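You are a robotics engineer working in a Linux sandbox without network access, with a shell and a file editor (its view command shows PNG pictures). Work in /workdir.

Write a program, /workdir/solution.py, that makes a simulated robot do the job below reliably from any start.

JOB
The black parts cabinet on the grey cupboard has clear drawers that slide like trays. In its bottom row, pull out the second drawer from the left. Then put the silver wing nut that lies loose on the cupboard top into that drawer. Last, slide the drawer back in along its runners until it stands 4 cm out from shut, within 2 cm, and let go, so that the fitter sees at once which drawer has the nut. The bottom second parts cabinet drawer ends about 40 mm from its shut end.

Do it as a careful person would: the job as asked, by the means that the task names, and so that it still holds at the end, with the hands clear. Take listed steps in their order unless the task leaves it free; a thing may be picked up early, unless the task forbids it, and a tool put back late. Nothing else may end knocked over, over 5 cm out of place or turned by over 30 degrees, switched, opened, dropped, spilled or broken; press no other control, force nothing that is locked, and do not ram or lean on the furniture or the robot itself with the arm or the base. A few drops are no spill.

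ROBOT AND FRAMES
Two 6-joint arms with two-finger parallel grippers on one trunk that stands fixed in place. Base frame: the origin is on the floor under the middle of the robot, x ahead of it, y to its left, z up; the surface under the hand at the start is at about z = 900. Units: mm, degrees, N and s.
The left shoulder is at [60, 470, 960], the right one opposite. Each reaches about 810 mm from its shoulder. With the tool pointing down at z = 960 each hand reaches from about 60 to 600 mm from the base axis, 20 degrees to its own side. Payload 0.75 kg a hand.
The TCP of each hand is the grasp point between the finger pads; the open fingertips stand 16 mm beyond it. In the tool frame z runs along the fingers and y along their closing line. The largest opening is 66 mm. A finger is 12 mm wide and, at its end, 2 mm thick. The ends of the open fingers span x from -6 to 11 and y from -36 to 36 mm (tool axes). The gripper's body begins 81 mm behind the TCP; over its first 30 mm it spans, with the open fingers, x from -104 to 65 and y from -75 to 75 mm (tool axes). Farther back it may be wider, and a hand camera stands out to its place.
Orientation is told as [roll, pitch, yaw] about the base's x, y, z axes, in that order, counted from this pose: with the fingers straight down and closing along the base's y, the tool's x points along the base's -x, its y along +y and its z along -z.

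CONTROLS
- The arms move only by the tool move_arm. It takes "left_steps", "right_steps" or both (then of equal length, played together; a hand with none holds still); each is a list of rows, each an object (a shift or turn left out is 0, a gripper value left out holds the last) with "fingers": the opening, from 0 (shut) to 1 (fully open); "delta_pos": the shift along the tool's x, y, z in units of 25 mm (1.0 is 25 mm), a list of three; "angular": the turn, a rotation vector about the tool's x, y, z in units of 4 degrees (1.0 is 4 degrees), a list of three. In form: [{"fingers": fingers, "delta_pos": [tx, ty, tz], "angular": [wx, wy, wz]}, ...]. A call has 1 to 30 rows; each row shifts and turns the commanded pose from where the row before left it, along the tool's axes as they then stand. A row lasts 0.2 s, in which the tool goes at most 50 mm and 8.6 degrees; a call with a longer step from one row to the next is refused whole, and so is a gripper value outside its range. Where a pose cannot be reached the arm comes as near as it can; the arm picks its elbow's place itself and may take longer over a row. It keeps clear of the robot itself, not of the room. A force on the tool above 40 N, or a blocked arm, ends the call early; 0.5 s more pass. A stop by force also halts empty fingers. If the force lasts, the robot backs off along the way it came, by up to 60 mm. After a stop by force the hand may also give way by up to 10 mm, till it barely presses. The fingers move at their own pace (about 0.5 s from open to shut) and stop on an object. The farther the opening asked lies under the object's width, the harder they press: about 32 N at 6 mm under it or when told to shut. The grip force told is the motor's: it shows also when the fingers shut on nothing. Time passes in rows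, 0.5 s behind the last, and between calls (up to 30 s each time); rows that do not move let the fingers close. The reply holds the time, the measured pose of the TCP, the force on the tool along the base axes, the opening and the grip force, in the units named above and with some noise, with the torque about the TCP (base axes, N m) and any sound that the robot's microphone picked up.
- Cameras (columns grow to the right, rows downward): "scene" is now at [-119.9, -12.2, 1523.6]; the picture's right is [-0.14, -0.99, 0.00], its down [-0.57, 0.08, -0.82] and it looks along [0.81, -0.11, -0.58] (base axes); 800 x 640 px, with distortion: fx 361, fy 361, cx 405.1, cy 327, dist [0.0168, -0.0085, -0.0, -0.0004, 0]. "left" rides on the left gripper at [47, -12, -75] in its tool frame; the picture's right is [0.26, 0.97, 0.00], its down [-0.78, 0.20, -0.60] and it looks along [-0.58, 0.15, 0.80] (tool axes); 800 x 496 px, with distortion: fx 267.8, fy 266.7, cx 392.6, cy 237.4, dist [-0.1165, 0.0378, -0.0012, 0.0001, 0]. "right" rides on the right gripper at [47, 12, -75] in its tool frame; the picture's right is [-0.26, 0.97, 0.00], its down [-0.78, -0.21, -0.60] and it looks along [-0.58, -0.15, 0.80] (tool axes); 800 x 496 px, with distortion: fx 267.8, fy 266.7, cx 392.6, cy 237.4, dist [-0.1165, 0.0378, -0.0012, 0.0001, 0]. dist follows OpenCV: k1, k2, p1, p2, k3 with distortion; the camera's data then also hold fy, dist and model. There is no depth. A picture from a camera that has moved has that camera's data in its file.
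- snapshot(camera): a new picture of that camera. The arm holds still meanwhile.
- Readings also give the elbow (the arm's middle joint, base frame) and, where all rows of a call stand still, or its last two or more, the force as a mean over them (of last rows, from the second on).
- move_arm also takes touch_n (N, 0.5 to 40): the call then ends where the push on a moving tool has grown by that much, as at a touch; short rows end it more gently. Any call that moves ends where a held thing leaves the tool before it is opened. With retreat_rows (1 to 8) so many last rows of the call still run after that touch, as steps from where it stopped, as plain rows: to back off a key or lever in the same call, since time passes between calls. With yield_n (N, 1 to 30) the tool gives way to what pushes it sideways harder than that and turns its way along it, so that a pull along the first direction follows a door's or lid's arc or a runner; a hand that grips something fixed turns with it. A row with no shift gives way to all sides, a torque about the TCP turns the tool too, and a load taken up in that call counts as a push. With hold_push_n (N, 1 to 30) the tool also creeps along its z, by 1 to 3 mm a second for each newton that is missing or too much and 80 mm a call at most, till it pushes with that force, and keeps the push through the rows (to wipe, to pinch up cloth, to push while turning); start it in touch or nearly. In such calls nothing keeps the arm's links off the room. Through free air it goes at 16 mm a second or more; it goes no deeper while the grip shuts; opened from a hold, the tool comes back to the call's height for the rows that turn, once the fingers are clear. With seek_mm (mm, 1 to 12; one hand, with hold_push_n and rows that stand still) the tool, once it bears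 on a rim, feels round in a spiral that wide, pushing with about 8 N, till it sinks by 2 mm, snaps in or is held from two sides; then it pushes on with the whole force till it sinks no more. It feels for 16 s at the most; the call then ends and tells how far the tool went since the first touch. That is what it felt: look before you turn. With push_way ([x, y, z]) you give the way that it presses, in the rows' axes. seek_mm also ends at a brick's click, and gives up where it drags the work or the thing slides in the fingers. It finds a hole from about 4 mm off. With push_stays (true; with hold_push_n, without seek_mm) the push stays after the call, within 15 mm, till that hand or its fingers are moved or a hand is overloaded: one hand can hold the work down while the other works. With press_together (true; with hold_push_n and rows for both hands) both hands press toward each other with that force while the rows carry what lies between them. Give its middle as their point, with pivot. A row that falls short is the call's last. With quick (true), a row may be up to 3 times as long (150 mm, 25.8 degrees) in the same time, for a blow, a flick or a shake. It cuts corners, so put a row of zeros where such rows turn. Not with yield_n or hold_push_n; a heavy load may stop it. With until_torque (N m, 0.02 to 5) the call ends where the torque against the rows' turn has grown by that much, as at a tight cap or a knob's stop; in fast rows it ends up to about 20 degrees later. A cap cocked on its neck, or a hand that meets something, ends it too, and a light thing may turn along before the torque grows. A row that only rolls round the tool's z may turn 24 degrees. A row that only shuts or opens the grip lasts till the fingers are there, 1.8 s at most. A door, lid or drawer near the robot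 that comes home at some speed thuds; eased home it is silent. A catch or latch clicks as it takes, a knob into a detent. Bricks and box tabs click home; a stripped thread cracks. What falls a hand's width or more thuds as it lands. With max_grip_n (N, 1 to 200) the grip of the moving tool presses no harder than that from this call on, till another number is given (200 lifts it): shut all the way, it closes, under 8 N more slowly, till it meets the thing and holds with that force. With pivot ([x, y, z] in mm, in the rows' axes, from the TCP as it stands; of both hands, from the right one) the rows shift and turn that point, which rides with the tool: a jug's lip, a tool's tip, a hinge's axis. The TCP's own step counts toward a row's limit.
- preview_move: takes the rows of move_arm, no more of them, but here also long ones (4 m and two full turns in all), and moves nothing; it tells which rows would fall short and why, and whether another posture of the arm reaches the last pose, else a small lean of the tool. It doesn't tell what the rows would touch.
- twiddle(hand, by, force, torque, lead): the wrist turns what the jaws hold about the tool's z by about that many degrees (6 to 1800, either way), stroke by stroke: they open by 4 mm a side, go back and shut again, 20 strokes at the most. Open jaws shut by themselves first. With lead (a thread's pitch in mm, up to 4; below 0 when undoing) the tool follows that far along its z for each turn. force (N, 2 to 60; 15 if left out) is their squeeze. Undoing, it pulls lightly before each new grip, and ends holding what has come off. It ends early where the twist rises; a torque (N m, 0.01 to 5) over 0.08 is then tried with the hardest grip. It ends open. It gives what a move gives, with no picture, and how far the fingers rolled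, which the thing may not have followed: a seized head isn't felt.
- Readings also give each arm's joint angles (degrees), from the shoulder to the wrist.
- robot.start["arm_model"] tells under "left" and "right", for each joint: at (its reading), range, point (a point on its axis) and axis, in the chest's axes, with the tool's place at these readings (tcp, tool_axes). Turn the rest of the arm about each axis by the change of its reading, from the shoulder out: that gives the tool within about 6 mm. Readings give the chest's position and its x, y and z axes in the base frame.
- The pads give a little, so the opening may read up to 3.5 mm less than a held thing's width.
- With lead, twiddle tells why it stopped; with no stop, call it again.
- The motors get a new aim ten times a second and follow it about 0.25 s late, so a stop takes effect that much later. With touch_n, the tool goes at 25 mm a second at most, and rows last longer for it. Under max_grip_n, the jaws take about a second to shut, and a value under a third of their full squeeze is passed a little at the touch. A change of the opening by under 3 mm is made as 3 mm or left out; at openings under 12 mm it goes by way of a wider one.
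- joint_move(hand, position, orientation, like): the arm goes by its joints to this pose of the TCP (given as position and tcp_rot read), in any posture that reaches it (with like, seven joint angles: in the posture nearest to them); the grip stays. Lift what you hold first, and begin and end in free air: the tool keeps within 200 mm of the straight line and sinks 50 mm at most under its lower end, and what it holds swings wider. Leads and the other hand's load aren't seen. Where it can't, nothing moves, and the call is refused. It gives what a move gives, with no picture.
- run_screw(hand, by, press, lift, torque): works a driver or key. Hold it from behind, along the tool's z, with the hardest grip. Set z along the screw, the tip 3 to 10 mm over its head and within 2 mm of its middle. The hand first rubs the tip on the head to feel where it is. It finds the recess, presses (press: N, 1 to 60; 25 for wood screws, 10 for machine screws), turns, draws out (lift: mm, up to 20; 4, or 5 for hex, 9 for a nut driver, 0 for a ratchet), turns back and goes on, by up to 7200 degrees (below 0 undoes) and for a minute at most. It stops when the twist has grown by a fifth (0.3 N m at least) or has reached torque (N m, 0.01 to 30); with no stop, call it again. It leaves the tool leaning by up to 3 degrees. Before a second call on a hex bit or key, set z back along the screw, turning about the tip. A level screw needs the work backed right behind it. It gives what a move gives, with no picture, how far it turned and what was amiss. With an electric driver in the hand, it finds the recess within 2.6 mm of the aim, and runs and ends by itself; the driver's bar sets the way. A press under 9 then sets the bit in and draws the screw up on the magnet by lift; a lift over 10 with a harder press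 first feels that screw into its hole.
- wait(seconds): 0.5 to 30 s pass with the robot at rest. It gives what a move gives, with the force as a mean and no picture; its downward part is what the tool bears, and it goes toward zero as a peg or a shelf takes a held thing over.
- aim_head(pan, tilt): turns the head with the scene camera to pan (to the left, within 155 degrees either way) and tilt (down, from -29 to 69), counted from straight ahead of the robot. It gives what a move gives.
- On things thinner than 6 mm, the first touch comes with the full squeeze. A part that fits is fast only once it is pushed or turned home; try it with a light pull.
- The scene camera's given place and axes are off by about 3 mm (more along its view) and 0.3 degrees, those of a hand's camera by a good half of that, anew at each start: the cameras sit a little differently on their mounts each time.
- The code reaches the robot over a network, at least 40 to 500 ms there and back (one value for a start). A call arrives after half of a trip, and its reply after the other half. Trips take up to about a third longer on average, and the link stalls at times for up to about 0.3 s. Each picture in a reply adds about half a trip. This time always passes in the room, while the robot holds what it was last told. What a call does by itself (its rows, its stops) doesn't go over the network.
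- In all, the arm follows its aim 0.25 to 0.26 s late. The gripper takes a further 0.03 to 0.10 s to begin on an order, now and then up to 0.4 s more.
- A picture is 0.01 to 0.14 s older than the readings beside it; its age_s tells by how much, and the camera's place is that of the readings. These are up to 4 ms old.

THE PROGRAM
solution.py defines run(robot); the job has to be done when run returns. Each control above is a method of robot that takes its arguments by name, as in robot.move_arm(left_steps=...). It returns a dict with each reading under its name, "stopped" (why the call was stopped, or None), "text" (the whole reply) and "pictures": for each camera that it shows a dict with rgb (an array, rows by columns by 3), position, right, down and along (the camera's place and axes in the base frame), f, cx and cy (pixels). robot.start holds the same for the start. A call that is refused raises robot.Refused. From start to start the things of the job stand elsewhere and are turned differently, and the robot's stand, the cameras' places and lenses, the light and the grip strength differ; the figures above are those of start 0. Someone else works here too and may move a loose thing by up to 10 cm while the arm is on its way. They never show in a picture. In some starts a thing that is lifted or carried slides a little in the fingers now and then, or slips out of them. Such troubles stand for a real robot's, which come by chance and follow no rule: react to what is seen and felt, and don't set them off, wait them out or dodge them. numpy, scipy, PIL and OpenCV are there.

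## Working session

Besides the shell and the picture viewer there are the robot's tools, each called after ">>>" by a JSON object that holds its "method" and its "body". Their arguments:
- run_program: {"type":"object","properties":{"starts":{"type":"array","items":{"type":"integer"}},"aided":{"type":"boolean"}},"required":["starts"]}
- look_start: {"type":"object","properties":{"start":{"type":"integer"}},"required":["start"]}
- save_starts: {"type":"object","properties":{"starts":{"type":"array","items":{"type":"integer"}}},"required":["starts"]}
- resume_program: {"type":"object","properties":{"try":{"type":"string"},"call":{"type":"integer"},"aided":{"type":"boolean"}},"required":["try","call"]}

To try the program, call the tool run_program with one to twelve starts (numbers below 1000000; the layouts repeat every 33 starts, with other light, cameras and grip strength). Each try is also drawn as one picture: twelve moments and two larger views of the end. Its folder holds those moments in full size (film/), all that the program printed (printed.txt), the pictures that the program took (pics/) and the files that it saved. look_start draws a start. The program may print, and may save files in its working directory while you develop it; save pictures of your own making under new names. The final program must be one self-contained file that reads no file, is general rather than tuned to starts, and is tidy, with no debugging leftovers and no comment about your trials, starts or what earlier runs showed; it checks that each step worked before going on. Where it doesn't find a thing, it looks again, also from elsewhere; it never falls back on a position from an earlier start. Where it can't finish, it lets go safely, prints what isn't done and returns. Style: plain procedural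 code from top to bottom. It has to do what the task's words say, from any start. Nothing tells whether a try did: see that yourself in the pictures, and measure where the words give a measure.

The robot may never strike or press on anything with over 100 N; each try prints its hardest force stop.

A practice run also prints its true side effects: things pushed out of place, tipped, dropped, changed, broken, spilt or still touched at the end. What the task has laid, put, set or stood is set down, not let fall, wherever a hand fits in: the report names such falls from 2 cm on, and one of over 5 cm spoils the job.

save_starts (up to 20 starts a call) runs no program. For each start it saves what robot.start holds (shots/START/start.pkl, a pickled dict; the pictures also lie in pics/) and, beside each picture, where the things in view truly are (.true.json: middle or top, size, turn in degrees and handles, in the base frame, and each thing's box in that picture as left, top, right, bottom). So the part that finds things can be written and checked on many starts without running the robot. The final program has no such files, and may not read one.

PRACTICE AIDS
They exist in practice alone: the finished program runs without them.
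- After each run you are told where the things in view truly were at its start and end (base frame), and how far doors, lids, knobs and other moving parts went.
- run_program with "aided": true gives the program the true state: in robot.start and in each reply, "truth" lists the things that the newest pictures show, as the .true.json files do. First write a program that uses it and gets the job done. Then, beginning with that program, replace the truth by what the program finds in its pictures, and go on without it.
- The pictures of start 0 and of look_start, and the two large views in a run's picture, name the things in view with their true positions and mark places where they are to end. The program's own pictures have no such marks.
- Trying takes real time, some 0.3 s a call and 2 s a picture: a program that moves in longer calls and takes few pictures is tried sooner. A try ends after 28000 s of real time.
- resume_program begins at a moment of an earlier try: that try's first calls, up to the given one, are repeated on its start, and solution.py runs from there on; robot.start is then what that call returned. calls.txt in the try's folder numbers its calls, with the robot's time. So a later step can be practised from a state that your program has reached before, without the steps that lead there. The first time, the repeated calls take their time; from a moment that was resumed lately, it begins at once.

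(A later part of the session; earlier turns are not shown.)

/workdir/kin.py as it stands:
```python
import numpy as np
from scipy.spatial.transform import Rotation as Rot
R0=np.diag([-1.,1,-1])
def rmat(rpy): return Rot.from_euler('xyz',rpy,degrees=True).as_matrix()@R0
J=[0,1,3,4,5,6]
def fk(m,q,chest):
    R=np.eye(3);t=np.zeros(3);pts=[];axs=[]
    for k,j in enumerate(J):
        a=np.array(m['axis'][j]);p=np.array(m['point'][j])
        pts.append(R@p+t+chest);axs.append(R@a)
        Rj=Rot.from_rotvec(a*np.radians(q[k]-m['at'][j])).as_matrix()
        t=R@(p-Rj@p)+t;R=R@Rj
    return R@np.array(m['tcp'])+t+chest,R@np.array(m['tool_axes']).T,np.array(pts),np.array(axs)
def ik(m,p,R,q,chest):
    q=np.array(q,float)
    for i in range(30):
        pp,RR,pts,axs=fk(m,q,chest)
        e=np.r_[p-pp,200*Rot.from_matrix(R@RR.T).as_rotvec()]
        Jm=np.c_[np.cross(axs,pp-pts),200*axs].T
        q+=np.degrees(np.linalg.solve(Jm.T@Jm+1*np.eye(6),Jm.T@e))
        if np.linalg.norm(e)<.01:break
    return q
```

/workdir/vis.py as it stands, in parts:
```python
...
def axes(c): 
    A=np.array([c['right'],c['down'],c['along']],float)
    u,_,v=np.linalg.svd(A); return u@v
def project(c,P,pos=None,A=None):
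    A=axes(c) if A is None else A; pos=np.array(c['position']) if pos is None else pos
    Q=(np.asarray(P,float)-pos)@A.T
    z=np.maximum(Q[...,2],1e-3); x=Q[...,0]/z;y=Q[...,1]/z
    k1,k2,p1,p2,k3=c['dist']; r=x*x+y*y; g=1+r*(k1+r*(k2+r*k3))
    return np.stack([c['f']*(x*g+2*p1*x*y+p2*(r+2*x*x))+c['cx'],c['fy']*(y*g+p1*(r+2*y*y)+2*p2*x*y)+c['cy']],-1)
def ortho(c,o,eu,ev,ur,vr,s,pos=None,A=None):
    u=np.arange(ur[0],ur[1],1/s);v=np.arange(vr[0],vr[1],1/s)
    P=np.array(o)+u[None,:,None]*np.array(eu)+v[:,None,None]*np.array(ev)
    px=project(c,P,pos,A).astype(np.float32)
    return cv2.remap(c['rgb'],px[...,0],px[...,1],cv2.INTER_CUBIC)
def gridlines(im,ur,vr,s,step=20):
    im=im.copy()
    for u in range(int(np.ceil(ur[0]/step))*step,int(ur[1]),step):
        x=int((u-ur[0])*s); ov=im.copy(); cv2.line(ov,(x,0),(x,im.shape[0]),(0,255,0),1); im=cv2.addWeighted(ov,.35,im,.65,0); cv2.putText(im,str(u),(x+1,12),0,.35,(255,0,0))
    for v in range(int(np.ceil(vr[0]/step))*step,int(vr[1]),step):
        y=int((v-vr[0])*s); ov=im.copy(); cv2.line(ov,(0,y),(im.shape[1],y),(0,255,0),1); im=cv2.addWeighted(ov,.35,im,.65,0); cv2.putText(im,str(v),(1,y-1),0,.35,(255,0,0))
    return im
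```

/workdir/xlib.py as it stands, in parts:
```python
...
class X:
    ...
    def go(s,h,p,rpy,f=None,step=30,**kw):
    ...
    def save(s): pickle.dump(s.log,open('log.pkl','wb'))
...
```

View /workdir/pics/z.png

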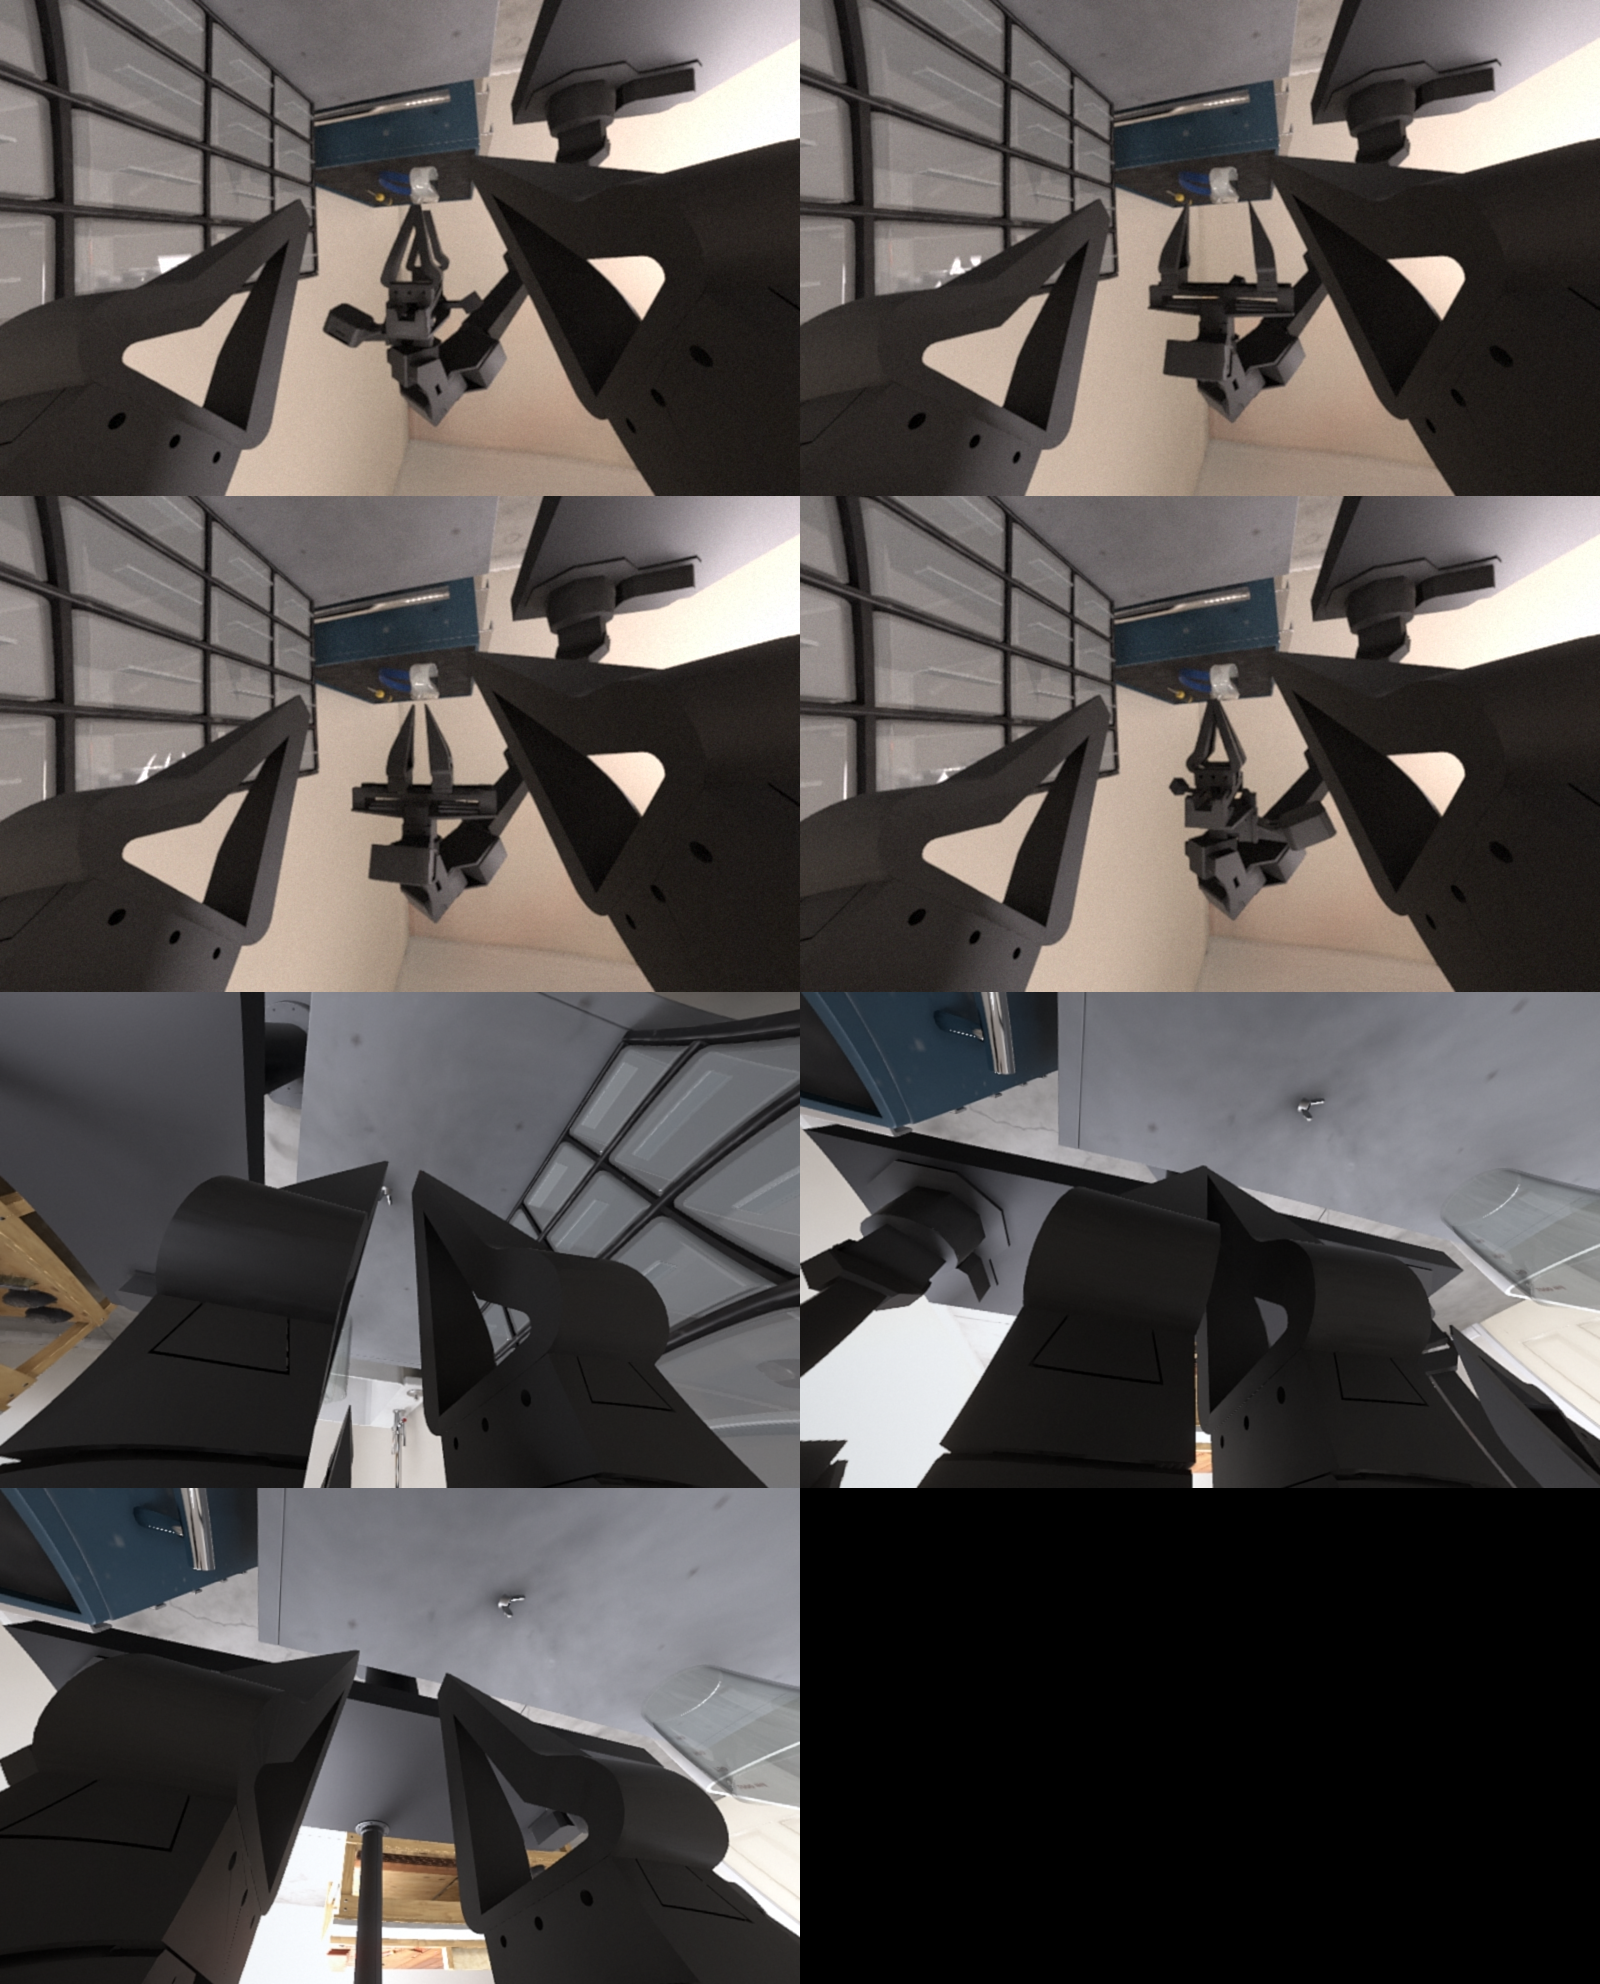

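```bash
cd /workdir; rm pics/z.png; cat > a2.py <<'E'
import pickle
from kin import *; from vis import *
from PIL import Image
log=pickle.load(open('runs/005_start1/log.pkl','rb'))
S=[(log[i-1][1],r) for i,(k,r) in enumerate(log) if k==('snap','right')][-4:]
ims=[]
for (r,s),ax in zip(S[:3],[0,1,1]):
    c=s['pictures']['right']; R=rmat(r['left_tcp_rot']); p=np.array(r['left_position'])
    im=ortho(c,p,R[:,ax],R[:,2],(-130,110),(-220,40),2.2)
    im=(255*(im/255.)**.6).astype(np.uint8)
    ims.append(gridlines(im,(-130,110),(-220,40),2.2))
Image.fromarray(np.hstack(ims)).save('pics/z.png')
E
python3 a2.py
```

```text
(no output)
```

View /workdir/pics/z.png

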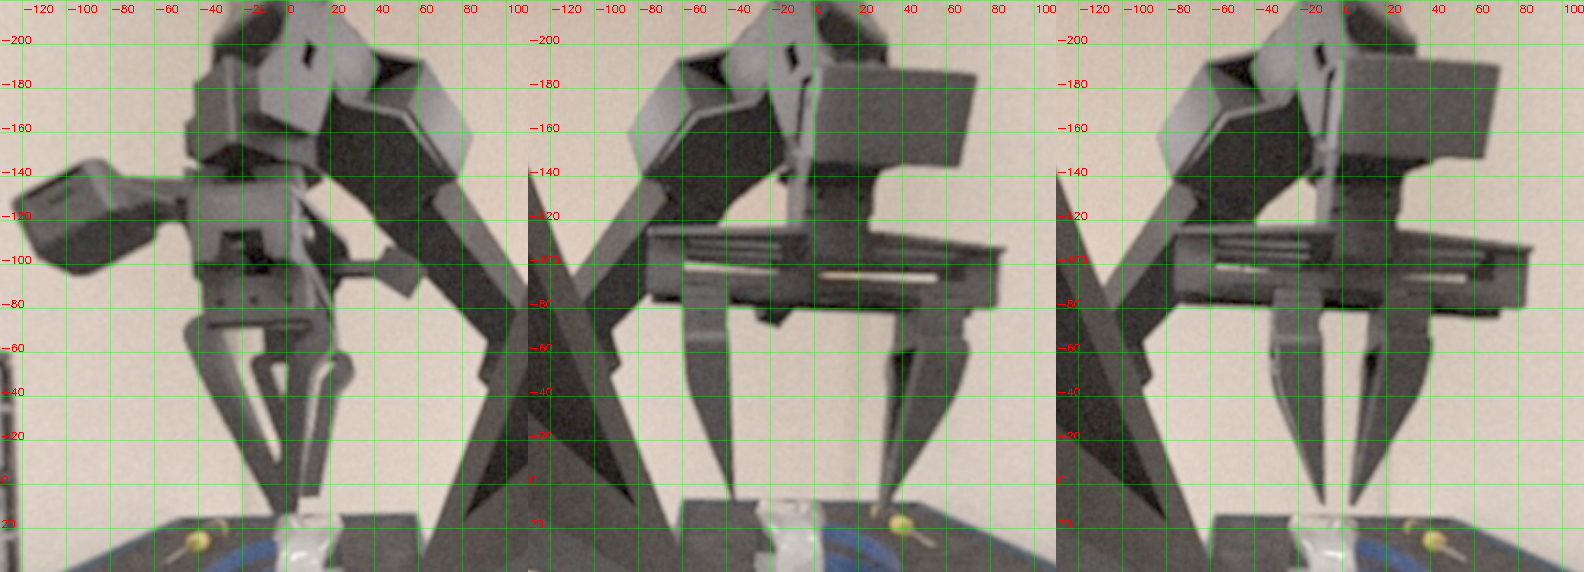

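```bash
cd /workdir; cat > solution.py <<'E'
import sys,io,contextlib; sys.path.insert(0,'/workdir')
from xlib import *
import kin
def run(robot):
  with contextlib.redirect_stdout(io.StringIO()):
    x=X(robot); go=x.go; rng=np.random.default_rng(1)
    chest=np.array(robot.start['chest position'])
    go('left',[300,470,1170],[0,0,0]); go('right',[300,-470,1170],[0,0,0])
    for h,s in(('left',1),('right',-1)):
        m=robot.start['arm_model'][h]
        go(h,[330,s*250,1130],[0,-30,0])
        for p,rpy in [([490,0,1030],[0,-60,0]),([430,0,1000],[0,-25,-s*40]),([380,s*110,990],[0,-10,-s*40])]:
            r=go(h,p,rpy)
            q0=kin.ik(m,np.array(p,float),rmat(rpy),np.array(r[h+'_joint angles'])[kin.J],chest)
            for i in range(16):
                q=q0+rng.uniform(-1,1,6)*np.array([1.5,2.5,2.5,2,2,2])
                pp,R,_,_=kin.fk(m,q,chest)
                go(h,pp,R,step=12)
                if i%5==0: x.log.append((('wait',h),robot.wait(seconds=1.5)))
        go(h,[330,s*250,1130],[0,-30,0]); go(h,[300,s*470,1170],[0,0,0])
    x.save()
E
```

```text
(no output)
```

>>> {"method": "run_program", "body": {"starts": [41,42]}}

```text
start 41: the program ran to its end; ended at 194 s after 134 calls; force stops 0; side effects: none; picture: runs/006_start41/film.png
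truly, at the start (base frame, mm): bottom second parts cabinet drawer middle [638.0, 19.0, 929.0], slid to 0.0 (shut 0.0, open 125.0); wing nut middle [410.0, -85.0, 910.0], turned 56.0 degrees; bottom second parts cabinet drawer inside top [640.0, 19.0, 912.0], turned -90.0 degrees; washer middle [614.0, 112.0, 1132.0], turned -76.0 degrees; nut middle [614.0, 22.0, 1135.0], turned -74.0 degrees; nut middle [614.0, 119.0, 1062.0], turned -57.0 degrees; washer middle [615.0, -176.0, 1132.0], turned -70.0 degrees; top left parts cabinet drawer middle [638.0, 116.0, 1148.0], slid to 0.0 (shut 0.0, open 125.0); top second parts cabinet drawer middle [638.0, 19.0, 1148.0], slid to 0.0 (shut 0.0, open 125.0); second left parts cabinet drawer middle [638.0, 116.0, 1075.0], slid to 0.0 (shut 0.0, open 125.0); second second parts cabinet drawer middle [638.0, 19.0, 1075.0], slid to 0.0 (shut 0.0, open 125.0); top third parts cabinet drawer middle [638.0, -78.0, 1148.0], slid to 0.0 (shut 0.0, open 125.0); top right parts cabinet drawer middle [638.0, -175.0, 1148.0], slid to 0.0 (shut 0.0, open 125.0); washer middle [659.0, 117.0, 1132.0], turned -64.0 degrees; measuring jug middle [463.0, -400.0, 972.0], turned -70.0 degrees; nut middle [659.0, 19.0, 1135.0], turned -55.0 degrees
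truly, at the end (base frame, mm): bottom second parts cabinet drawer middle [638.0, 19.0, 929.0], slid to 0.0 (shut 0.0, open 125.0); wing nut middle [410.0, -85.0, 910.0], turned 56.0 degrees; bottom second parts cabinet drawer inside top [640.0, 19.0, 912.0], turned -90.0 degrees; safety goggles middle [468.0, 480.0, 997.0], turned -100.0 degrees; measuring jug middle [463.0, -400.0, 972.0], turned -70.0 degrees; top tool cabinet drawer middle [419.0, 650.0, 872.0], slid to 0.0 (shut 0.0, open 375.0); torch middle [468.0, 800.0, 982.0], turned -70.0 degrees; washer middle [615.0, -176.0, 1132.0], turned -70.0 degrees; socket switch middle [734.0, -465.0, 1187.0], turned to -7.0 degrees (shut -7.0, open 7.0); second socket switch middle [734.0, -495.0, 1187.0], turned to 7.0 degrees (shut -7.0, open 7.0); second tool cabinet drawer middle [419.0, 650.0, 779.0], slid to 0.0 (shut 0.0, open 375.0)
truly, parts that move: bottom second parts cabinet drawer slides from 0 (shut) to 125 (open) mm: 0 at the start, 0 to 0 on the way, 0 at the end; top left parts cabinet drawer slides from 0 (shut) to 125 (open) mm: 0 at the start, 0 to 0 on the way, 0 at the end; top second parts cabinet drawer slides from 0 (shut) to 125 (open) mm: 0 at the start, 0 to 0 on the way, 0 at the end; second left parts cabinet drawer slides from 0 (shut) to 125 (open) mm: 0 at the start, 0 to 0 on the way, 0 at the end; second second parts cabinet drawer slides from 0 (shut) to 125 (open) mm: 0 at the start, 0 to 0 on the way, 0 at the end; top third parts cabinet drawer slides from 0 (shut) to 125 (open) mm: 0 at the start, 0 to 0 on the way, 0 at the end; top right parts cabinet drawer slides from 0 (shut) to 125 (open) mm: 0 at the start, 0 to 0 on the way, 0 at the end; top tool cabinet drawer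 slides from 0 (shut) to 375 (open) mm: 0 at the start, 0 to 0 on the way, 0 at the end

start 42: the program ran to its end; ended at 217 s after 134 calls; force stops 0; side effects: none; picture: runs/006_start42/film.png
truly, at the start (base frame, mm): bottom second parts cabinet drawer middle [638.0, 18.0, 929.0], slid to 0.0 (shut 0.0, open 125.0); wing nut middle [442.0, -56.0, 910.0], turned 122.0 degrees; bottom second parts cabinet drawer inside top [640.0, 18.0, 912.0], turned -90.0 degrees; washer middle [615.0, 112.0, 1132.0], turned -76.0 degrees; washer middle [614.0, -176.0, 1132.0], turned -70.0 degrees; nut middle [615.0, 119.0, 1062.0], turned -57.0 degrees; nut middle [615.0, 22.0, 1135.0], turned -74.0 degrees; top third parts cabinet drawer middle [638.0, -79.0, 1148.0], slid to 0.0 (shut 0.0, open 125.0); top left parts cabinet drawer middle [638.0, 115.0, 1148.0], slid to 0.0 (shut 0.0, open 125.0); top right parts cabinet drawer middle [638.0, -176.0, 1148.0], slid to 0.0 (shut 0.0, open 125.0); second third parts cabinet drawer middle [638.0, -79.0, 1075.0], slid to 0.0 (shut 0.0, open 125.0); second left parts cabinet drawer middle [638.0, 115.0, 1075.0], slid to 0.0 (shut 0.0, open 125.0); second right parts cabinet drawer middle [638.0, -176.0, 1075.0], slid to 0.0 (shut 0.0, open 125.0); top second parts cabinet drawer middle [638.0, 18.0, 1148.0], slid to 0.0 (shut 0.0, open 125.0); second second parts cabinet drawer middle [638.0, 18.0, 1075.0], slid to 0.0 (shut 0.0, open 125.0); washer middle [660.0, 116.0, 1132.0], turned -64.0 degrees
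truly, at the end (base frame, mm): bottom second parts cabinet drawer middle [638.0, 18.0, 929.0], slid to 0.0 (shut 0.0, open 125.0); wing nut middle [364.0, -119.0, 910.0], turned 133.0 degrees; safety goggles middle [468.0, 480.0, 997.0], turned -100.0 degrees; measuring jug middle [495.0, -400.0, 972.0], turned -70.0 degrees; top tool cabinet drawer middle [419.0, 650.0, 872.0], slid to 0.0 (shut 0.0, open 375.0); torch middle [468.0, 800.0, 982.0], turned -70.0 degrees; socket switch middle [733.0, -465.0, 1187.0], turned to -7.0 degrees (shut -7.0, open 7.0); second socket switch middle [733.0, -495.0, 1187.0], turned to 7.0 degrees (shut -7.0, open 7.0); second tool cabinet drawer middle [419.0, 650.0, 779.0], slid to 0.0 (shut 0.0, open 375.0)
truly, parts that move: bottom second parts cabinet drawer slides from 0 (shut) to 125 (open) mm: 0 at the start, 0 to 0 on the way, 0 at the end; top third parts cabinet drawer slides from 0 (shut) to 125 (open) mm: 0 at the start, 0 to 0 on the way, 0 at the end; top left parts cabinet drawer slides from 0 (shut) to 125 (open) mm: 0 at the start, 0 to 0 on the way, 0 at the end; top right parts cabinet drawer slides from 0 (shut) to 125 (open) mm: 0 at the start, 0 to 0 on the way, 0 at the end; second third parts cabinet drawer slides from 0 (shut) to 125 (open) mm: 0 at the start, 0 to 0 on the way, 0 at the end; second left parts cabinet drawer slides from 0 (shut) to 125 (open) mm: 0 at the start, 0 to 0 on the way, 0 at the end; second right parts cabinet drawer slides from 0 (shut) to 125 (open) mm: 0 at the start, 0 to 0 on the way, 0 at the end; top second parts cabinet drawer slides from 0 (shut) to 125 (open) mm: 0 at the start, 0 to 0 on the way, 0 at the end
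```

```bash
cd /workdir; rm -f pics/z.png; cat > a3.py <<'E'
import pickle,sys
from kin import *
np.set_printoptions(precision=2,suppress=True,linewidth=200)
for run in ['006_start41','006_start42']:
  log=pickle.load(open(f'runs/{run}/log.pkl','rb'))
  s=log[0][1];chest=np.array(s['chest position'])
  for hh in('left','right'):
    m=s['arm_model'][hh]; qprev=np.array(s[hh+'_joint angles'])[J]
    D=[];creep=[]
    for k,r in log[1:]:
        if k[1]!=hh: continue
        q=np.array(r[hh+'_joint angles'])[J]
        if k[0]=='go':
            qc=ik(m,k[2],k[3],q,chest); D.append(np.r_[q-qprev,qc-q,q])
        else: creep.append(q-qprev)
        qprev=q
    D=np.array(D)[2:-2]
    for g in range(3):
        d=D[g*17:(g+1)*17]
        out=[]
        for j in range(6):
            up=d[d[:,j]>.35,6+j];dn=d[d[:,j]<-.35,6+j]
            out.append('%5.2f/%5.2f(%.2f)'%((np.median(up)-np.median(dn))/2,(np.median(up)+np.median(dn))/2,max(up.std(),dn.std())))
        print(run,hh,d[0,12:].round(0),' '.join(out))
    print('creep',np.abs(creep).max(0))
    if run.endswith('41') and hh=='left':
        print(np.c_[D[:17,[1,7,2,8,0,6,4,10]]])
E
python3 a3.py 2>/dev/null
```

```text
006_start41 left [ 61.  38.  56. -58.  63.  79.]  0.13/ 0.08(0.08)  1.27/-0.61(0.23)  0.27/-0.31(0.29)  0.25/-0.31(0.23)  0.27/-0.02(0.19) -0.02/-0.02(0.18)
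006_start41 left [54. 33. 56. -6. 67. 15.]  0.14/ 0.07(0.06)  1.24/-0.64(1.30)  0.24/ 0.26(0.34)  0.20/-0.27(0.16)  0.28/-0.39(0.25)  0.09/ 0.10(0.15)
006_start41 left [49. 20. 78. -2. 73. 10.]  0.14/ 0.07(0.09)  1.09/-0.39(0.21)  0.43/ 0.01(0.32)  0.15/-0.13(0.16)  0.24/-0.35(0.21)  0.19/ 0.06(0.25)
creep [0.1 0.1 0.3 0.2 0.3 0.2]
[[ 54.4    1.11 -41.5   -1.19   9.     0.13 -16.3    0.04]
 [  2.7    0.66  -2.3   -0.67   0.     0.17  -0.4   -0.31]
 [ -0.6   -1.55   1.8   -0.34   0.8    0.22   0.9    0.56]
 [ -0.1    0.45  -0.2   -1.37  -1.1   -0.18  -1.8   -0.12]
 [ -0.5   -1.68   0.9   -0.04  -0.5   -0.06   0.9    0.38]
 [  0.     0.63  -0.4   -0.68   2.     0.22  -0.6   -0.32]
 [ -0.4   -2.02   0.    -0.27  -1.1   -0.02   1.4    0.09]
 [  0.     0.15  -0.4   -0.49  -1.5    0.05   0.     0.01]
 [  0.    -1.19   1.3    0.11   1.5    0.21  -0.3   -0.21]
 [  1.     0.6   -0.3   -0.37  -1.    -0.12  -1.3   -0.19]
 [ -1.2   -1.89   0.2    0.29   0.     0.01   2.3    0.25]
 [ -0.2   -2.06  -0.5   -0.26   0.1    0.15   0.2   -0.12]
 [  0.8    0.4    0.1    0.74   0.    -0.02  -2.3   -0.56]
 [  0.    -0.68   0.    -0.34   1.9    0.12   1.5    0.04]
 [  0.9    0.73   0.     0.01   0.1   -0.19   0.2    0.22]
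 [ -1.3   -2.08   0.3    0.54  -0.2    0.03  -1.1   -0.26]
 [ -0.2   -1.3   -1.2   -0.41  -0.3   -0.09  -0.4   -0.31]]
006_start41 right [ 61.  39.  55. -58.  63.  79.]  0.08/ 0.04(0.05)  1.22/-0.68(0.16)  0.31/-0.18(0.29)  0.30/-0.39(0.25)  0.26/-0.13(0.18)  0.03/ 0.17(0.33)
006_start41 right [54. 34. 56. -6. 66. 15.]  0.16/ 0.10(0.10)  0.27/ 0.03(0.26)  0.39/ 0.33(0.62)  0.31/-0.16(0.14)  0.19/-0.40(0.44)  0.20/ 0.05(0.13)
006_start41 right [49. 20. 78. -2. 73. 10.]  0.15/ 0.07(0.12)  1.16/-0.47(0.27)  0.48/ 0.13(0.23)  0.15/-0.20(0.08)  0.17/-0.24(0.25)  0.15/ 0.02(0.25)
creep [0.1 0.3 0.2 0.2 0.2 0.1]
006_start42 left [ 61.  39.  56. -58.  63.  79.]  0.11/ 0.01(0.05)  1.33/-0.76(0.12)  0.34/ 0.02(0.23)  0.26/-0.34(0.15)  0.26/-0.09(0.22)  0.02/ 0.09(0.19)
006_start42 left [54. 33. 56. -6. 67. 15.]  0.12/ 0.02(0.09)  1.18/-0.66(1.18)  0.26/ 0.27(0.24)  0.19/-0.10(0.21)  0.29/-0.46(0.21)  0.19/ 0.06(0.15)
006_start42 left [49. 20. 79. -2. 73. 10.]  0.15/ 0.04(0.09)  1.17/-0.45(0.12)  0.44/ 0.16(0.19)  0.27/-0.18(0.15)  0.20/-0.30(0.18)  0.16/ 0.00(0.21)
creep [0.1 0.2 0.2 0.2 0.3 0.3]
006_start42 right [ 61.  39.  56. -58.  63.  79.]  0.17/-0.03(0.06)  1.23/-0.72(0.16)  0.54/-0.05(0.34)  0.19/-0.36(0.16)  0.36/-0.22(0.36)  0.15/ 0.10(0.25)
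006_start42 right [54. 34. 56. -6. 67. 15.]  0.17/-0.01(0.07)  0.50/-0.10(0.18)  0.37/ 0.29(0.41)  0.23/-0.17(0.16)  0.28/-0.37(0.33)  0.27/-0.11(0.19)
006_start42 right [49. 20. 79. -2. 72. 10.]  0.16/-0.06(0.10)  1.10/-0.48(0.14)  0.40/ 0.14(0.15)  0.13/-0.16(0.14)  0.25/-0.32(0.21)  0.26/-0.07(0.16)
creep [0.1 0.3 0.3 0.1 0.3 0.2]
```

```bash
cd /workdir; cat > a3b.py <<'E'
import pickle,sys
from kin import *
np.set_printoptions(precision=2,suppress=True,linewidth=200)
log=pickle.load(open('runs/006_start41/log.pkl','rb'))
s=log[0][1];chest=np.array(s['chest position'])
O=[]
for hh in('left','right'):
    m=s['arm_model'][hh]; qprev=np.array(s[hh+'_joint angles'])[J]; D=[];tp=0
    for k,r in log[1:]:
        t=r['time']-tp;tp=r['time']
        if k[1]!=hh: continue
        q=np.array(r[hh+'_joint angles'])[J]
        if k[0]=='go':
            qc=ik(m,k[2],k[3],q,chest); D.append(np.r_[q-qprev,qc-q,t])
        qprev=q
    O.append(np.array(D)[2:-2][17:34][:,[1,7,2,8,12]])
print(np.hstack(O))
E
python3 a3b.py
```

```text
[[-6.2   0.7   1.3  -0.56  2.5  -7.   -0.24  2.   -0.9   2.4 ]
 [ 0.8   0.57 -1.   -0.16  0.8  -0.1  -0.25 -1.4  -0.07  0.8 ]
 [ 0.    0.46  1.7   0.49  1.3   0.    0.46  0.    0.02  1.  ]
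 [ 0.   -1.48 -2.6   0.32  1.4   0.   -0.4   0.   -0.53  0.8 ]
 [-0.2  -1.85  0.4   0.52  0.8   0.   -1.34  1.1   0.56  0.8 ]
 [ 1.1   0.6   1.9   0.37  1.4   0.   -0.98  1.1   0.78  1.  ]
 [-0.4  -2.18 -1.9   0.05  1.6  -0.1  -1.59  0.2   0.66  0.9 ]
 [ 0.1   0.68  2.3   0.39  1.6   0.   -0.44 -1.9  -0.41  1.2 ]
 [ 0.1  -0.79 -3.   -0.18  1.4  -0.1  -0.58  0.    0.17  1.1 ]
 [ 0.    0.63  0.8   0.11  1.2   0.9   0.56  0.3   0.42  1.2 ]
 [ 0.   -1.29  0.    0.11  1.5   0.   -1.47 -1.9  -0.21  1.6 ]
 [-0.1  -1.23  0.2  -0.4   1.2   0.   -0.65  0.5   0.72  1.3 ]
 [ 0.    0.27  0.5   0.64  1.3   1.1   0.04 -1.5   0.79  1.  ]
 [ 1.    0.75  1.3   0.53  1.2   0.1  -0.01 -0.5   0.51  0.8 ]
 [ 0.   -1.68 -3.2   0.02  1.7   0.    0.18  0.7   1.12  1.1 ]
 [-0.1  -1.88  0.4   0.58  1.    0.1  -1.12  2.9   0.93  0.9 ]
 [-0.9  -1.89  3.2   0.58  1.2   0.   -0.21  1.2   0.22  0.8 ]]
```

```bash
cd /workdir; rm -f pics/z.png; cat > grid.py <<'E'
import numpy as np, cv2
from scipy.spatial.transform import Rotation as Rot
from scipy.optimize import least_squares
from vis import *
PY,PZ=97.2,73.0
BY=np.array([1.5,.5,-.5,-1.5,-2.5])*PY
BZ=5.+PZ*np.arange(5)
def samples():
    P=[];N=[];ID=[]
    for i,y in enumerate(BY):
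        for z in BZ[:4]:
            for t in(.2,.4,.6,.8): P.append([0,y,z+t*PZ]);N.append([0,1,0]);ID.append(i)
    for j,z in enumerate(BZ):
        for y in BY[1:]:
            for t in(.16,.33,.5,.67,.84): P.append([0,y+t*PY,z]);N.append([0,0,1]);ID.append(5+j)
    return np.array(P,float),np.array(N,float),np.array(ID)
GP,GN,GID=samples()
def gray(c): return cv2.cvtColor(c['rgb'],cv2.COLOR_RGB2GRAY).astype(np.float32)
def look(img,px):
    sh=px.shape[:-1]; q=px.reshape(-1,sh[-1],2).astype(np.float32)
    return cv2.remap(img,q[...,0],q[...,1],cv2.INTER_LINEAR,borderMode=cv2.BORDER_CONSTANT,borderValue=0).reshape(sh)
def bars(c,g,pos,A,reach):
    t=np.arange(-reach-8,reach+8.01,.5)
    T=np.cross(GN,[1,0,0])
    prof=0;ok=np.ones(len(GP),bool)
    for s in(-3,0,3):
        X=GP[:,None]+t[None,:,None]*GN[:,None]+s*T[:,None]
        prof=prof+look(g,project(c,X,pos,A))/3
    Q=(GP-pos)@A.T; ok=(Q[:,2]>20)&(np.hypot(Q[:,0],Q[:,1])<2.2*Q[:,2])
    from scipy.ndimage import gaussian_filter1d as gf
    L=np.log(prof+8); d=gf(L,1.5,axis=1,order=1)
    best=np.zeros(len(GP));cen=np.zeros(len(GP));wid=np.zeros(len(GP))
    for w in range(8,29):
        s=np.sqrt(np.maximum(-d[:,:-w],0)*np.maximum(d[:,w:],0))
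        mid=(t[:-w]+t[w:])/2; s=s*(np.abs(mid)<=reach)
        k=s.argmax(1);v=s.max(1);u=v>best
        best[u]=v[u];cen[u]=mid[k[u]];wid[u]=w*.5
    return ok&(best>.03),cen,wid,best
def fit(c,pos,A,pivot,search=True):
    g=gray(c)
    if search:
        L=cv2.GaussianBlur(np.log(g+8),(0,0),1.5)
        X=np.stack([GP[::2],GP[::2]+10*GN[::2],GP[::2]-10*GN[::2]])
        best=-1
        a=np.radians(np.arange(-9,9.1,.75))
        view=pivot-pos
        for roll in np.radians(np.arange(-6,6.1,2)):
            W=np.array([[u,v,roll] for u in a for v in a])@A
            M=Rot.from_rotvec(W).as_matrix()
            Xr=np.einsum('kji,snj->ksni',M,X-pivot,optimize=True)+pivot
            V=look(L,project(c,Xr,pos,A))
            sc=(np.clip(np.minimum(V[:,1],V[:,2])-V[:,0],0,.6)*(V[:,0]>1)).sum(1)
            if sc.max()>best: best=sc.max();Mb=M[sc.argmax()]
        pos=pivot+Mb@(pos-pivot);A=A@Mb.T
    for reach in(10,6,4,3):
        ok,cen,wid,sc=bars(c,g,pos,A,reach)
        X=GP[ok];px=project(c,X+cen[ok,None]*GN[ok],pos,A)
        tt=project(c,X+np.cross(GN[ok],[1,0,0]),pos,A)-project(c,X,pos,A);tt/=np.linalg.norm(tt,axis=1)[:,None]
        n=tt[:,::-1]*[1,-1]
        sca=np.abs(((project(c,X+GN[ok],pos,A)-project(c,X,pos,A))*n).sum(1))
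        def res(v):
            return np.r_[((project(c,X,pos+v[:3],A@Rot.from_rotvec(v[3:]/200).as_matrix().T)-px)*n).sum(1)/np.hypot(.5*sca,.4),v/30]
        o=least_squares(res,np.zeros(6),loss='cauchy',f_scale=1.5);v=o.x
        pos=pos+v[:3];A=A@Rot.from_rotvec(v[3:]/200).as_matrix().T
    ok,cen,wid,sc=bars(c,g,pos,A,3)
    return pos,A,ok,cen,wid
E
cat > a4.py <<'E'
import pickle,time
from kin import *; from grid import *
np.set_printoptions(precision=1,suppress=True,linewidth=200)
out=[]
for run,O in [('005_start1',[565,68.4,900]),('005_start3',[565,18.2,900]),('005_start9',[565,18.3,900])]:
    log=pickle.load(open(f'runs/{run}/log.pkl','rb'));O=np.array(O)
    n=0
    for i,(k,s) in enumerate(log):
        if k[0]=='snap' and k[1]!='scene':
            n+=1
            if n>22: break
            h=k[1];r=log[i-1][1];c=s['pictures'][h]
            p=np.array(r[h+'_position'])-O;R=rmat(r[h+'_tcp_rot']);pos0=c['position']-O;A0=axes(c)
            t=time.time();pos,A,ok,cen,wid=fit(c,pos0,A0,p)
            M=A.T@A0; pt=pos+M@(p-pos0); w=np.degrees(Rot.from_matrix(M).as_rotvec())
            print(run[4:],h[0],p,np.array(r[h+'_tcp_rot']).round(0),'n',ok.sum(),'%.1f'%cen[ok].std(),'dp',pt-p,'dw',w,'tool',w@R)
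            out.append((run,h,c,pos,A,ok,cen,wid,r))
pickle.dump(out,open('fits.pkl','wb'))
for b in range(10):
    v=np.concatenate([o[6][o[5]&(GID==b)] for o in out]);w=np.concatenate([o[7][o[5]&(GID==b)] for o in out]);print(b,len(v),np.median(v),v.std().round(2),np.median(w))
E
python3 a4.py
```

```text
start1 l [-162.3    5.2  174.9] [  1. -49.  -0.] n 137 1.3 dp [-3.6 -1.4  0.1] dw [-2.5  1.9  1.2] tool [ 0.7  2.  -2.7]
start1 l [-113.     0.4  111.2] [ -2. -60.   2.] n 118 1.3 dp [-6.1  3.1  0.1] dw [-2.7  2.2  1.3] tool [ 0.2  2.2 -3.1]
start1 l [-64.4   1.5  73.4] [ -0. -60.   1.] n 92 1.5 dp [-6.5  3.1  2.2] dw [-2.7  2.9  1.5] tool [ 0.1  2.9 -3.1]
start1 l [-61.5  -1.3  63.8] [ -1. -60.   2.] n 88 1.5 dp [-6.   3.1  1.8] dw [-2.7  2.9  1.6] tool [-0.1  2.9 -3.1]
start1 l [-128.8   -2.6   43. ] [  2. -59.  -2.] n 121 1.5 dp [-10.7   3.3   4.9] dw [-2.4  4.1  2. ] tool [-0.4  4.2 -3.1]
start1 l [-131.7   -1.2  133.8] [  1. -35.  -1.] n 107 1.2 dp [-8.1 -1.6 -2.2] dw [-2.6 -0.5  1.2] tool [ 1.5 -0.5 -2.5]
start1 l [-129.2   -2.9  129.8] [  1. -33. -35.] n 119 1.1 dp [-6.2 -3.5  5.8] dw [-2.5  0.8  2.3] tool [ 0.8 -0.8 -3.3]
start1 l [-184.9  -49.5  131.5] [  0. -20. -40.] n 108 1.2 dp [-6.7 -6.   2.9] dw [-2.4  0.6  2.2] tool [ 1.4 -1.1 -2.8]
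start1 l [-185.9  -52.1   88.8] [ -0. -20. -40.] n 84 1.0 dp [-6.5 -6.2  3.6] dw [-2.5  0.7  2.5] tool [ 1.3 -1.1 -3.2]
start1 l [-179.   -61.6   54.1] [ -0. -20. -40.] n 67 1.4 dp [-9.6 -9.6  4.3] dw [-1.7  0.7  4.1] tool [ 0.2 -0.6 -4.5]
start1 l [-177.2  -60.8   60.5] [  0. -25.   0.] n 81 1.4 dp [-7.6  1.8 -0.5] dw [-2.8  0.7  0.3] tool [ 2.4  0.7 -1.5]
start1 r [-164.3  -19.6  171.7] [ -1. -49.   1.] n 147 1.2 dp [-14.4  10.1   9.3] dw [ 1.8 -4.1  0.3] tool [-1.3 -4.1  1.2]
start1 r [-118.6  -17.3   87.9] [ -4. -58.   3.] n 148 1.4 dp [-16.1  16.5  12. ] dw [ 1.7 -2.6  1.5] tool [-2.1 -2.7  0.7]
start1 r [-70.2 -20.1  70.7] [ -2. -59.   2.] n 146 1.6 dp [-16.   15.7  12.8] dw [ 1.2 -1.9  1.2] tool [-1.6 -1.9  0.4]
start1 r [-69.5 -18.3  58.6] [ -1. -59.   1.] n 133 1.7 dp [-16.2  16.5  12.9] dw [ 1.3 -1.9  1.3] tool [-1.8 -2.   0.5]
start1 r [-136.   -18.6   31.7] [ -5. -58.   4.] n 146 1.6 dp [-19.3  18.8  12.5] dw [ 1.9 -1.4  1.6] tool [-2.3 -1.5  0.8]
start1 r [-137.4  -19.6  113.7] [ -1. -42.   1.] n 140 1.5 dp [-11.   12.8  13.1] dw [ 1.2 -2.7 -0.4] tool [-0.6 -2.7  1.1]
start1 r [-136.5  -18.1   89.9] [ -7. -38.  39.] n 109 1.1 dp [-14.3  14.8   7.6] dw [ 0.6 -2.6 -0.3] tool [ 1.1 -2.5 -0.1]
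start1 r [-189.9  -89.5   78.9] [ -6. -24.  42.] n 106 1.2 dp [-11.8  13.1   6.6] dw [ 0.6 -3.2 -0.5] tool [ 1.7 -2.8  0. ]
start1 r [-186.8  -92.9   50. ] [ -5. -25.  42.] n 95 1.3 dp [-10.2  12.2   2.9] dw [ 1.  -3.5  0.4] tool [ 1.3 -3.3 -0.7]
start1 r [-175.9  -85.    20.2] [ -5. -24.  42.] n 83 1.1 dp [-15.5  13.9   6.2] dw [ 0.7 -2.7 -0.5] tool [ 1.4 -2.4  0.1]
start1 r [-172.8  -85.    26.2] [ -1. -32.   1.] n 82 1.1 dp [-17.1  14.8  16.8] dw [ 1.1 -0.4  1.3] tool [-1.6 -0.4 -0.5]
start3 l [-160.9    2.1  175.8] [ -0. -49.   0.] n 140 1.2 dp [ 1.8  6.1 -4.7] dw [-2.8  2.4  4.3] tool [-1.5  2.4 -5. ]
start3 l [-112.     0.   111.2] [ -2. -60.   2.] n 121 1.5 dp [ 4.7 11.  -2.5] dw [-3.4  2.6  4.4] tool [-2.2  2.6 -5.1]
start3 l [-63.    1.4  75.6] [ -0. -60.   0.] n 88 1.2 dp [ 4.5 12.3 -1.3] dw [-3.9  3.2  4. ] tool [-1.4  3.2 -5.4]
start3 l [-60.4  -1.3  65.9] [ -1. -60.   1.] n 88 1.6 dp [ 4.4 11.9 -0.9] dw [-3.7  3.5  4.4] tool [-2.   3.4 -5.4]
start3 l [-128.4   -1.5   42.6] [  2. -59.  -2.] n 106 1.6 dp [ 0.9 12.5  1.1] dw [-3.3  3.7  4.7] tool [-2.2  3.7 -5.2]
start3 l [-131.6    1.8  145.9] [ -0. -35.   0.] n 117 1.3 dp [-0.6  4.8 -3.6] dw [-2.4  1.9  3.9] tool [-0.3  1.9 -4.6]
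start3 l [-129.5   -2.8  128. ] [  1. -33. -35.] n 118 1.3 dp [-0.1  3.5 -1.4] dw [-2.3  3.1  4.4] tool [ 0.7  1.3 -5.7]
start3 l [-148.4  -72.2  136.6] [  0. -27. -37.] n 115 1.2 dp [2.6 0.7 0.5] dw [-1.4  3.9  3.5] tool [ 1.5  2.3 -4.7]
start3 l [-145.5  -78.8   64.2] [  1. -25. -38.] n 73 1.2 dp [-0.7 -0.7  4.3] dw [-1.   4.8  5.5] tool [ 1.   3.3 -6.5]
start3 l [-133.9  -90.1   59.7] [  0. -27. -38.] n 66 1.4 dp [-0.2  2.6 -3.1] dw [-1.6  2.4  4.5] tool [ 0.4  0.9 -5.3]
start3 l [-133.3  -86.7   63.6] [ -3. -29. -13.] n 77 1.1 dp [ -1.4   7.7 -11.4] dw [-2.3 -0.8  2.3] tool [ 0.7 -1.4 -2.9]
start3 r [-160.2   -3.9  176.9] [  1. -50.  -0.] n 144 1.3 dp [  0.5 -13.2 -15.3] dw [-1.6  5.   1.8] tool [-0.3  5.  -2.4]
start3 r [-111.9   -1.8  111.7] [  2. -60.  -1.] n 143 1.3 dp [  6.  -20.6 -13.5] dw [-1.6  5.9 -0.9] tool [ 1.7  5.9 -0.9]
start3 r [-60.8  -3.2  78.1] [  0. -60.  -0.] n 99 1.6 dp [  6.1 -21.8 -13. ] dw [-1.5  5.9 -0.6] tool [ 1.2  5.9 -1. ]
start3 r [-59.8  -0.8  67.5] [  2. -60.  -1.] n 51 1.7 dp [ 3.2  0.  -6.5] dw [-4.1 10.  -8.7] tool [9.7 9.9 0.8]
start3 r [-128.6    0.1   39.8] [ -2. -59.   2.] n 116 1.6 dp [  1.7 -21.3  -9.8] dw [-1.7  7.1 -2.6] tool [ 3.   7.2 -0.2]
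start3 r [-132.3    1.1  147.2] [  0. -36.   0.] n 108 1.4 dp [-1.1 -6.8 -7.4] dw [0.3 3.8 4.6] tool [-2.9  3.8 -3.5]
start3 r [-129.5    2.8  126.3] [ -1. -33.  35.] n 100 1.2 dp [-1.6 -8.1 -2.3] dw [1.1 3.5 2.1] tool [-3.6  2.3 -0.1]
start3 r [-164.1 -154.2  121. ] [  0. -20.  40.] n 120 1.4 dp [-6.2 -1.2  1. ] dw [3.  3.4 1.2] tool [-4.6  0.7  0.4]
start3 r [-166.7 -156.9   85.6] [  0. -21.  40.] n 108 1.1 dp [-11.7  -1.6   4.8] dw [ 2.8  3.6 -0.6] tool [-3.9  0.9  2.2]
start3 r [-157.  -147.4   57.4] [  0. -21.  40.] n 91 1.0 dp [-9.8 -2.6  2.5] dw [ 2.9  3.2 -1.1] tool [-3.7  0.5  2.5]
start3 r [-156.6 -149.2   61.8] [  1. -25.  -0.] n 52 0.9 dp [ -8.  -10.3 -19.9] dw [ 1.5 -0.3  0.8] tool [-1.7 -0.3 -0.1]
start9 l [-162.8    3.2  176.5] [ -1. -50.   0.] n 147 1.3 dp [-12.6  -9.2   6.1] dw [ 2.  -2.4 -3.2] tool [ 1.2 -2.4  3.6]
start9 l [-112.7   -0.2  112.1] [ -2. -60.   2.] n 148 1.6 dp [-13.3  -9.1   8.3] dw [ 2.3 -0.8 -3.8] tool [ 2.1 -0.7  4. ]
start9 l [-64.9   1.8  76.8] [ -1. -60.   1.] n 139 1.6 dp [-13.4  -9.7   8.8] dw [ 2.5 -0.2 -4. ] tool [ 2.2 -0.2  4.2]
start9 l [-62.7  -0.9  66.8] [ -2. -60.   2.] n 132 1.7 dp [-14.4  -9.9   8.6] dw [ 2.4  0.1 -4. ] tool [2.3 0.1 4.1]
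start9 l [-130.2   -1.6   43.2] [  2. -59.  -2.] n 146 1.6 dp [-17.6  -9.6  10.7] dw [ 2.3  1.1 -4.3] tool [2.6 1.  4.2]
start9 l [-132.4   -1.   147.1] [ -0. -36.   0.] n 134 1.5 dp [-9.7 -6.6  5.6] dw [ 1.2 -2.9 -3.6] tool [ 1.1 -2.9  3.6]
start9 l [-129.6   -2.3  127.6] [  0. -33. -35.] n 141 1.3 dp [-9.  -7.5  9.5] dw [ 1.3 -3.1 -2.8] tool [-0.8 -1.9  3.9]
start9 l [-130.6  -46.1  141.4] [ -0. -24. -38.] n 123 1.2 dp [-8.1 -5.7  5.9] dw [ 0.4 -3.7 -2.8] tool [-1.2 -2.7  3.6]
start9 l [-129.1  -50.6   62.7] [  0. -22. -39.] n 76 1.4 dp [-7.6 -8.6  9.7] dw [ 0.8 -2.1 -2.4] tool [-0.9 -1.1  3. ]
start9 l [-121.1  -59.8   56.7] [ -0. -23. -39.] n 75 1.4 dp [ -8.1 -11.4   9.6] dw [ 1.2 -2.2 -1.7] tool [-1.4 -0.9  2.4]
start9 l [-119.5  -58.9   65.7] [ -3. -28.  -3.] n 80 1.4 dp [-13.4  -3.1  -4.5] dw [ 0.6 -7.4 -4.8] tool [ 1.4 -7.2  5. ]
start9 r [-157.8   -3.4  174.5] [  0. -50.  -0.] n 140 1.3 dp [-9.3  0.9  2. ] dw [0.8 0.  1.7] tool [-1.8  0.  -0.4]
start9 r [-110.     1.3  109.4] [  1. -60.  -1.] n 145 1.4 dp [-8.5  0.6  1.2] dw [0.9 0.4 1.5] tool [-1.8  0.4 -0. ]
start9 r [-61.6  -1.8  74.3] [ -0. -60.   0.] n 115 1.3 dp [-8.3  1.4  2.5] dw [0.8 0.9 1.1] tool [-1.4  0.9  0.2]
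start9 r [-60.1   0.9  65.5] [  1. -60.  -1.] n 110 1.4 dp [-8.   1.1  1.7] dw [0.9 0.7 1.2] tool [-1.4  0.7  0.2]
start9 r [-128.9    1.2   40.5] [ -3. -59.   3.] n 136 1.5 dp [-11.7   3.9   5.5] dw [0.7 2.4 0.2] tool [-0.6  2.4  0.5]
start9 r [-130.7   -0.8  144.4] [  0. -35.  -0.] n 133 1.3 dp [-7.3  3.9  3.9] dw [ 1.1 -0.5  1.2] tool [-1.6 -0.5 -0.4]
start9 r [-129.6    2.2  125.3] [ -1. -33.  35.] n 106 1.1 dp [-8.1  1.8  5.2] dw [ 1.3 -0.7  0.7] tool [-1.  -1.3 -0.2]
start9 r [-131.8  -80.   115.7] [ -0. -19.  40.] n 107 1.2 dp [-4.6  3.8  4.3] dw [ 1.4 -0.4  0.5] tool [-0.9 -1.2 -0.2]
start9 r [-133.7  -82.7   75. ] [  0. -19.  40.] n 84 1.3 dp [-6.8  4.8 10.2] dw [ 1.1  1.  -0.3] tool [-1.3  0.   0.7]
start9 r [-125.3  -75.2   53.9] [  0. -20.  40.] n 73 1.3 dp [-8.7  4.5 11.3] dw [ 0.9  1.2 -0.8] tool [-1.1  0.3  1.2]
start9 r [-123.7  -76.5   60.2] [  0. -25.   0.] n 65 1.0 dp [-10.7   3.5  -7.3] dw [ 1.2 -4.5  0.7] tool [-1.4 -4.5 -0.2]
0 523 0.0 1.4 4.5
1 784 -0.25 1.37 6.5
2 835 0.25 1.45 6.5
3 622 0.5 1.29 6.5
4 401 -0.75 1.35 10.5
5 1161 0.0 0.75 8.0
6 1002 0.25 1.44 8.0
7 900 0.0 1.44 4.0
8 643 -0.5 1.28 4.0
9 382 0.5 1.31 4.0
```

```bash
cd /workdir; rm -f pics/z.png; cat > a5.py <<'E'
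import pickle
from grid import *
from PIL import Image
F=pickle.load(open('fits.pkl','rb'))
ims=[]
for i in [0,4,7,15,26,43]:
    run,h,c,pos,A,ok,cen,wid,r=F[i]
    s=2.2
    im=ortho(c,[0,0,0],[0,-1,0],[0,0,-1],(-165,155),(-170,15),s,pos,A)
    for X,N,o,ce in zip(GP,GN,ok,cen):
        cv2.circle(im,(int((165-X[1])*s),int((170-X[2])*s)),1,(0,255,0),-1)
        if o:
            Y=X+ce*N;cv2.circle(im,(int((165-Y[1])*s),int((170-Y[2])*s)),1,(255,0,0),-1)
    ims.append(im)
Image.fromarray(np.vstack([np.hstack(ims[k:k+2]) for k in(0,2,4)])).save('pics/z.png')
E
python3 a5.py
```

```text
(no output)
```

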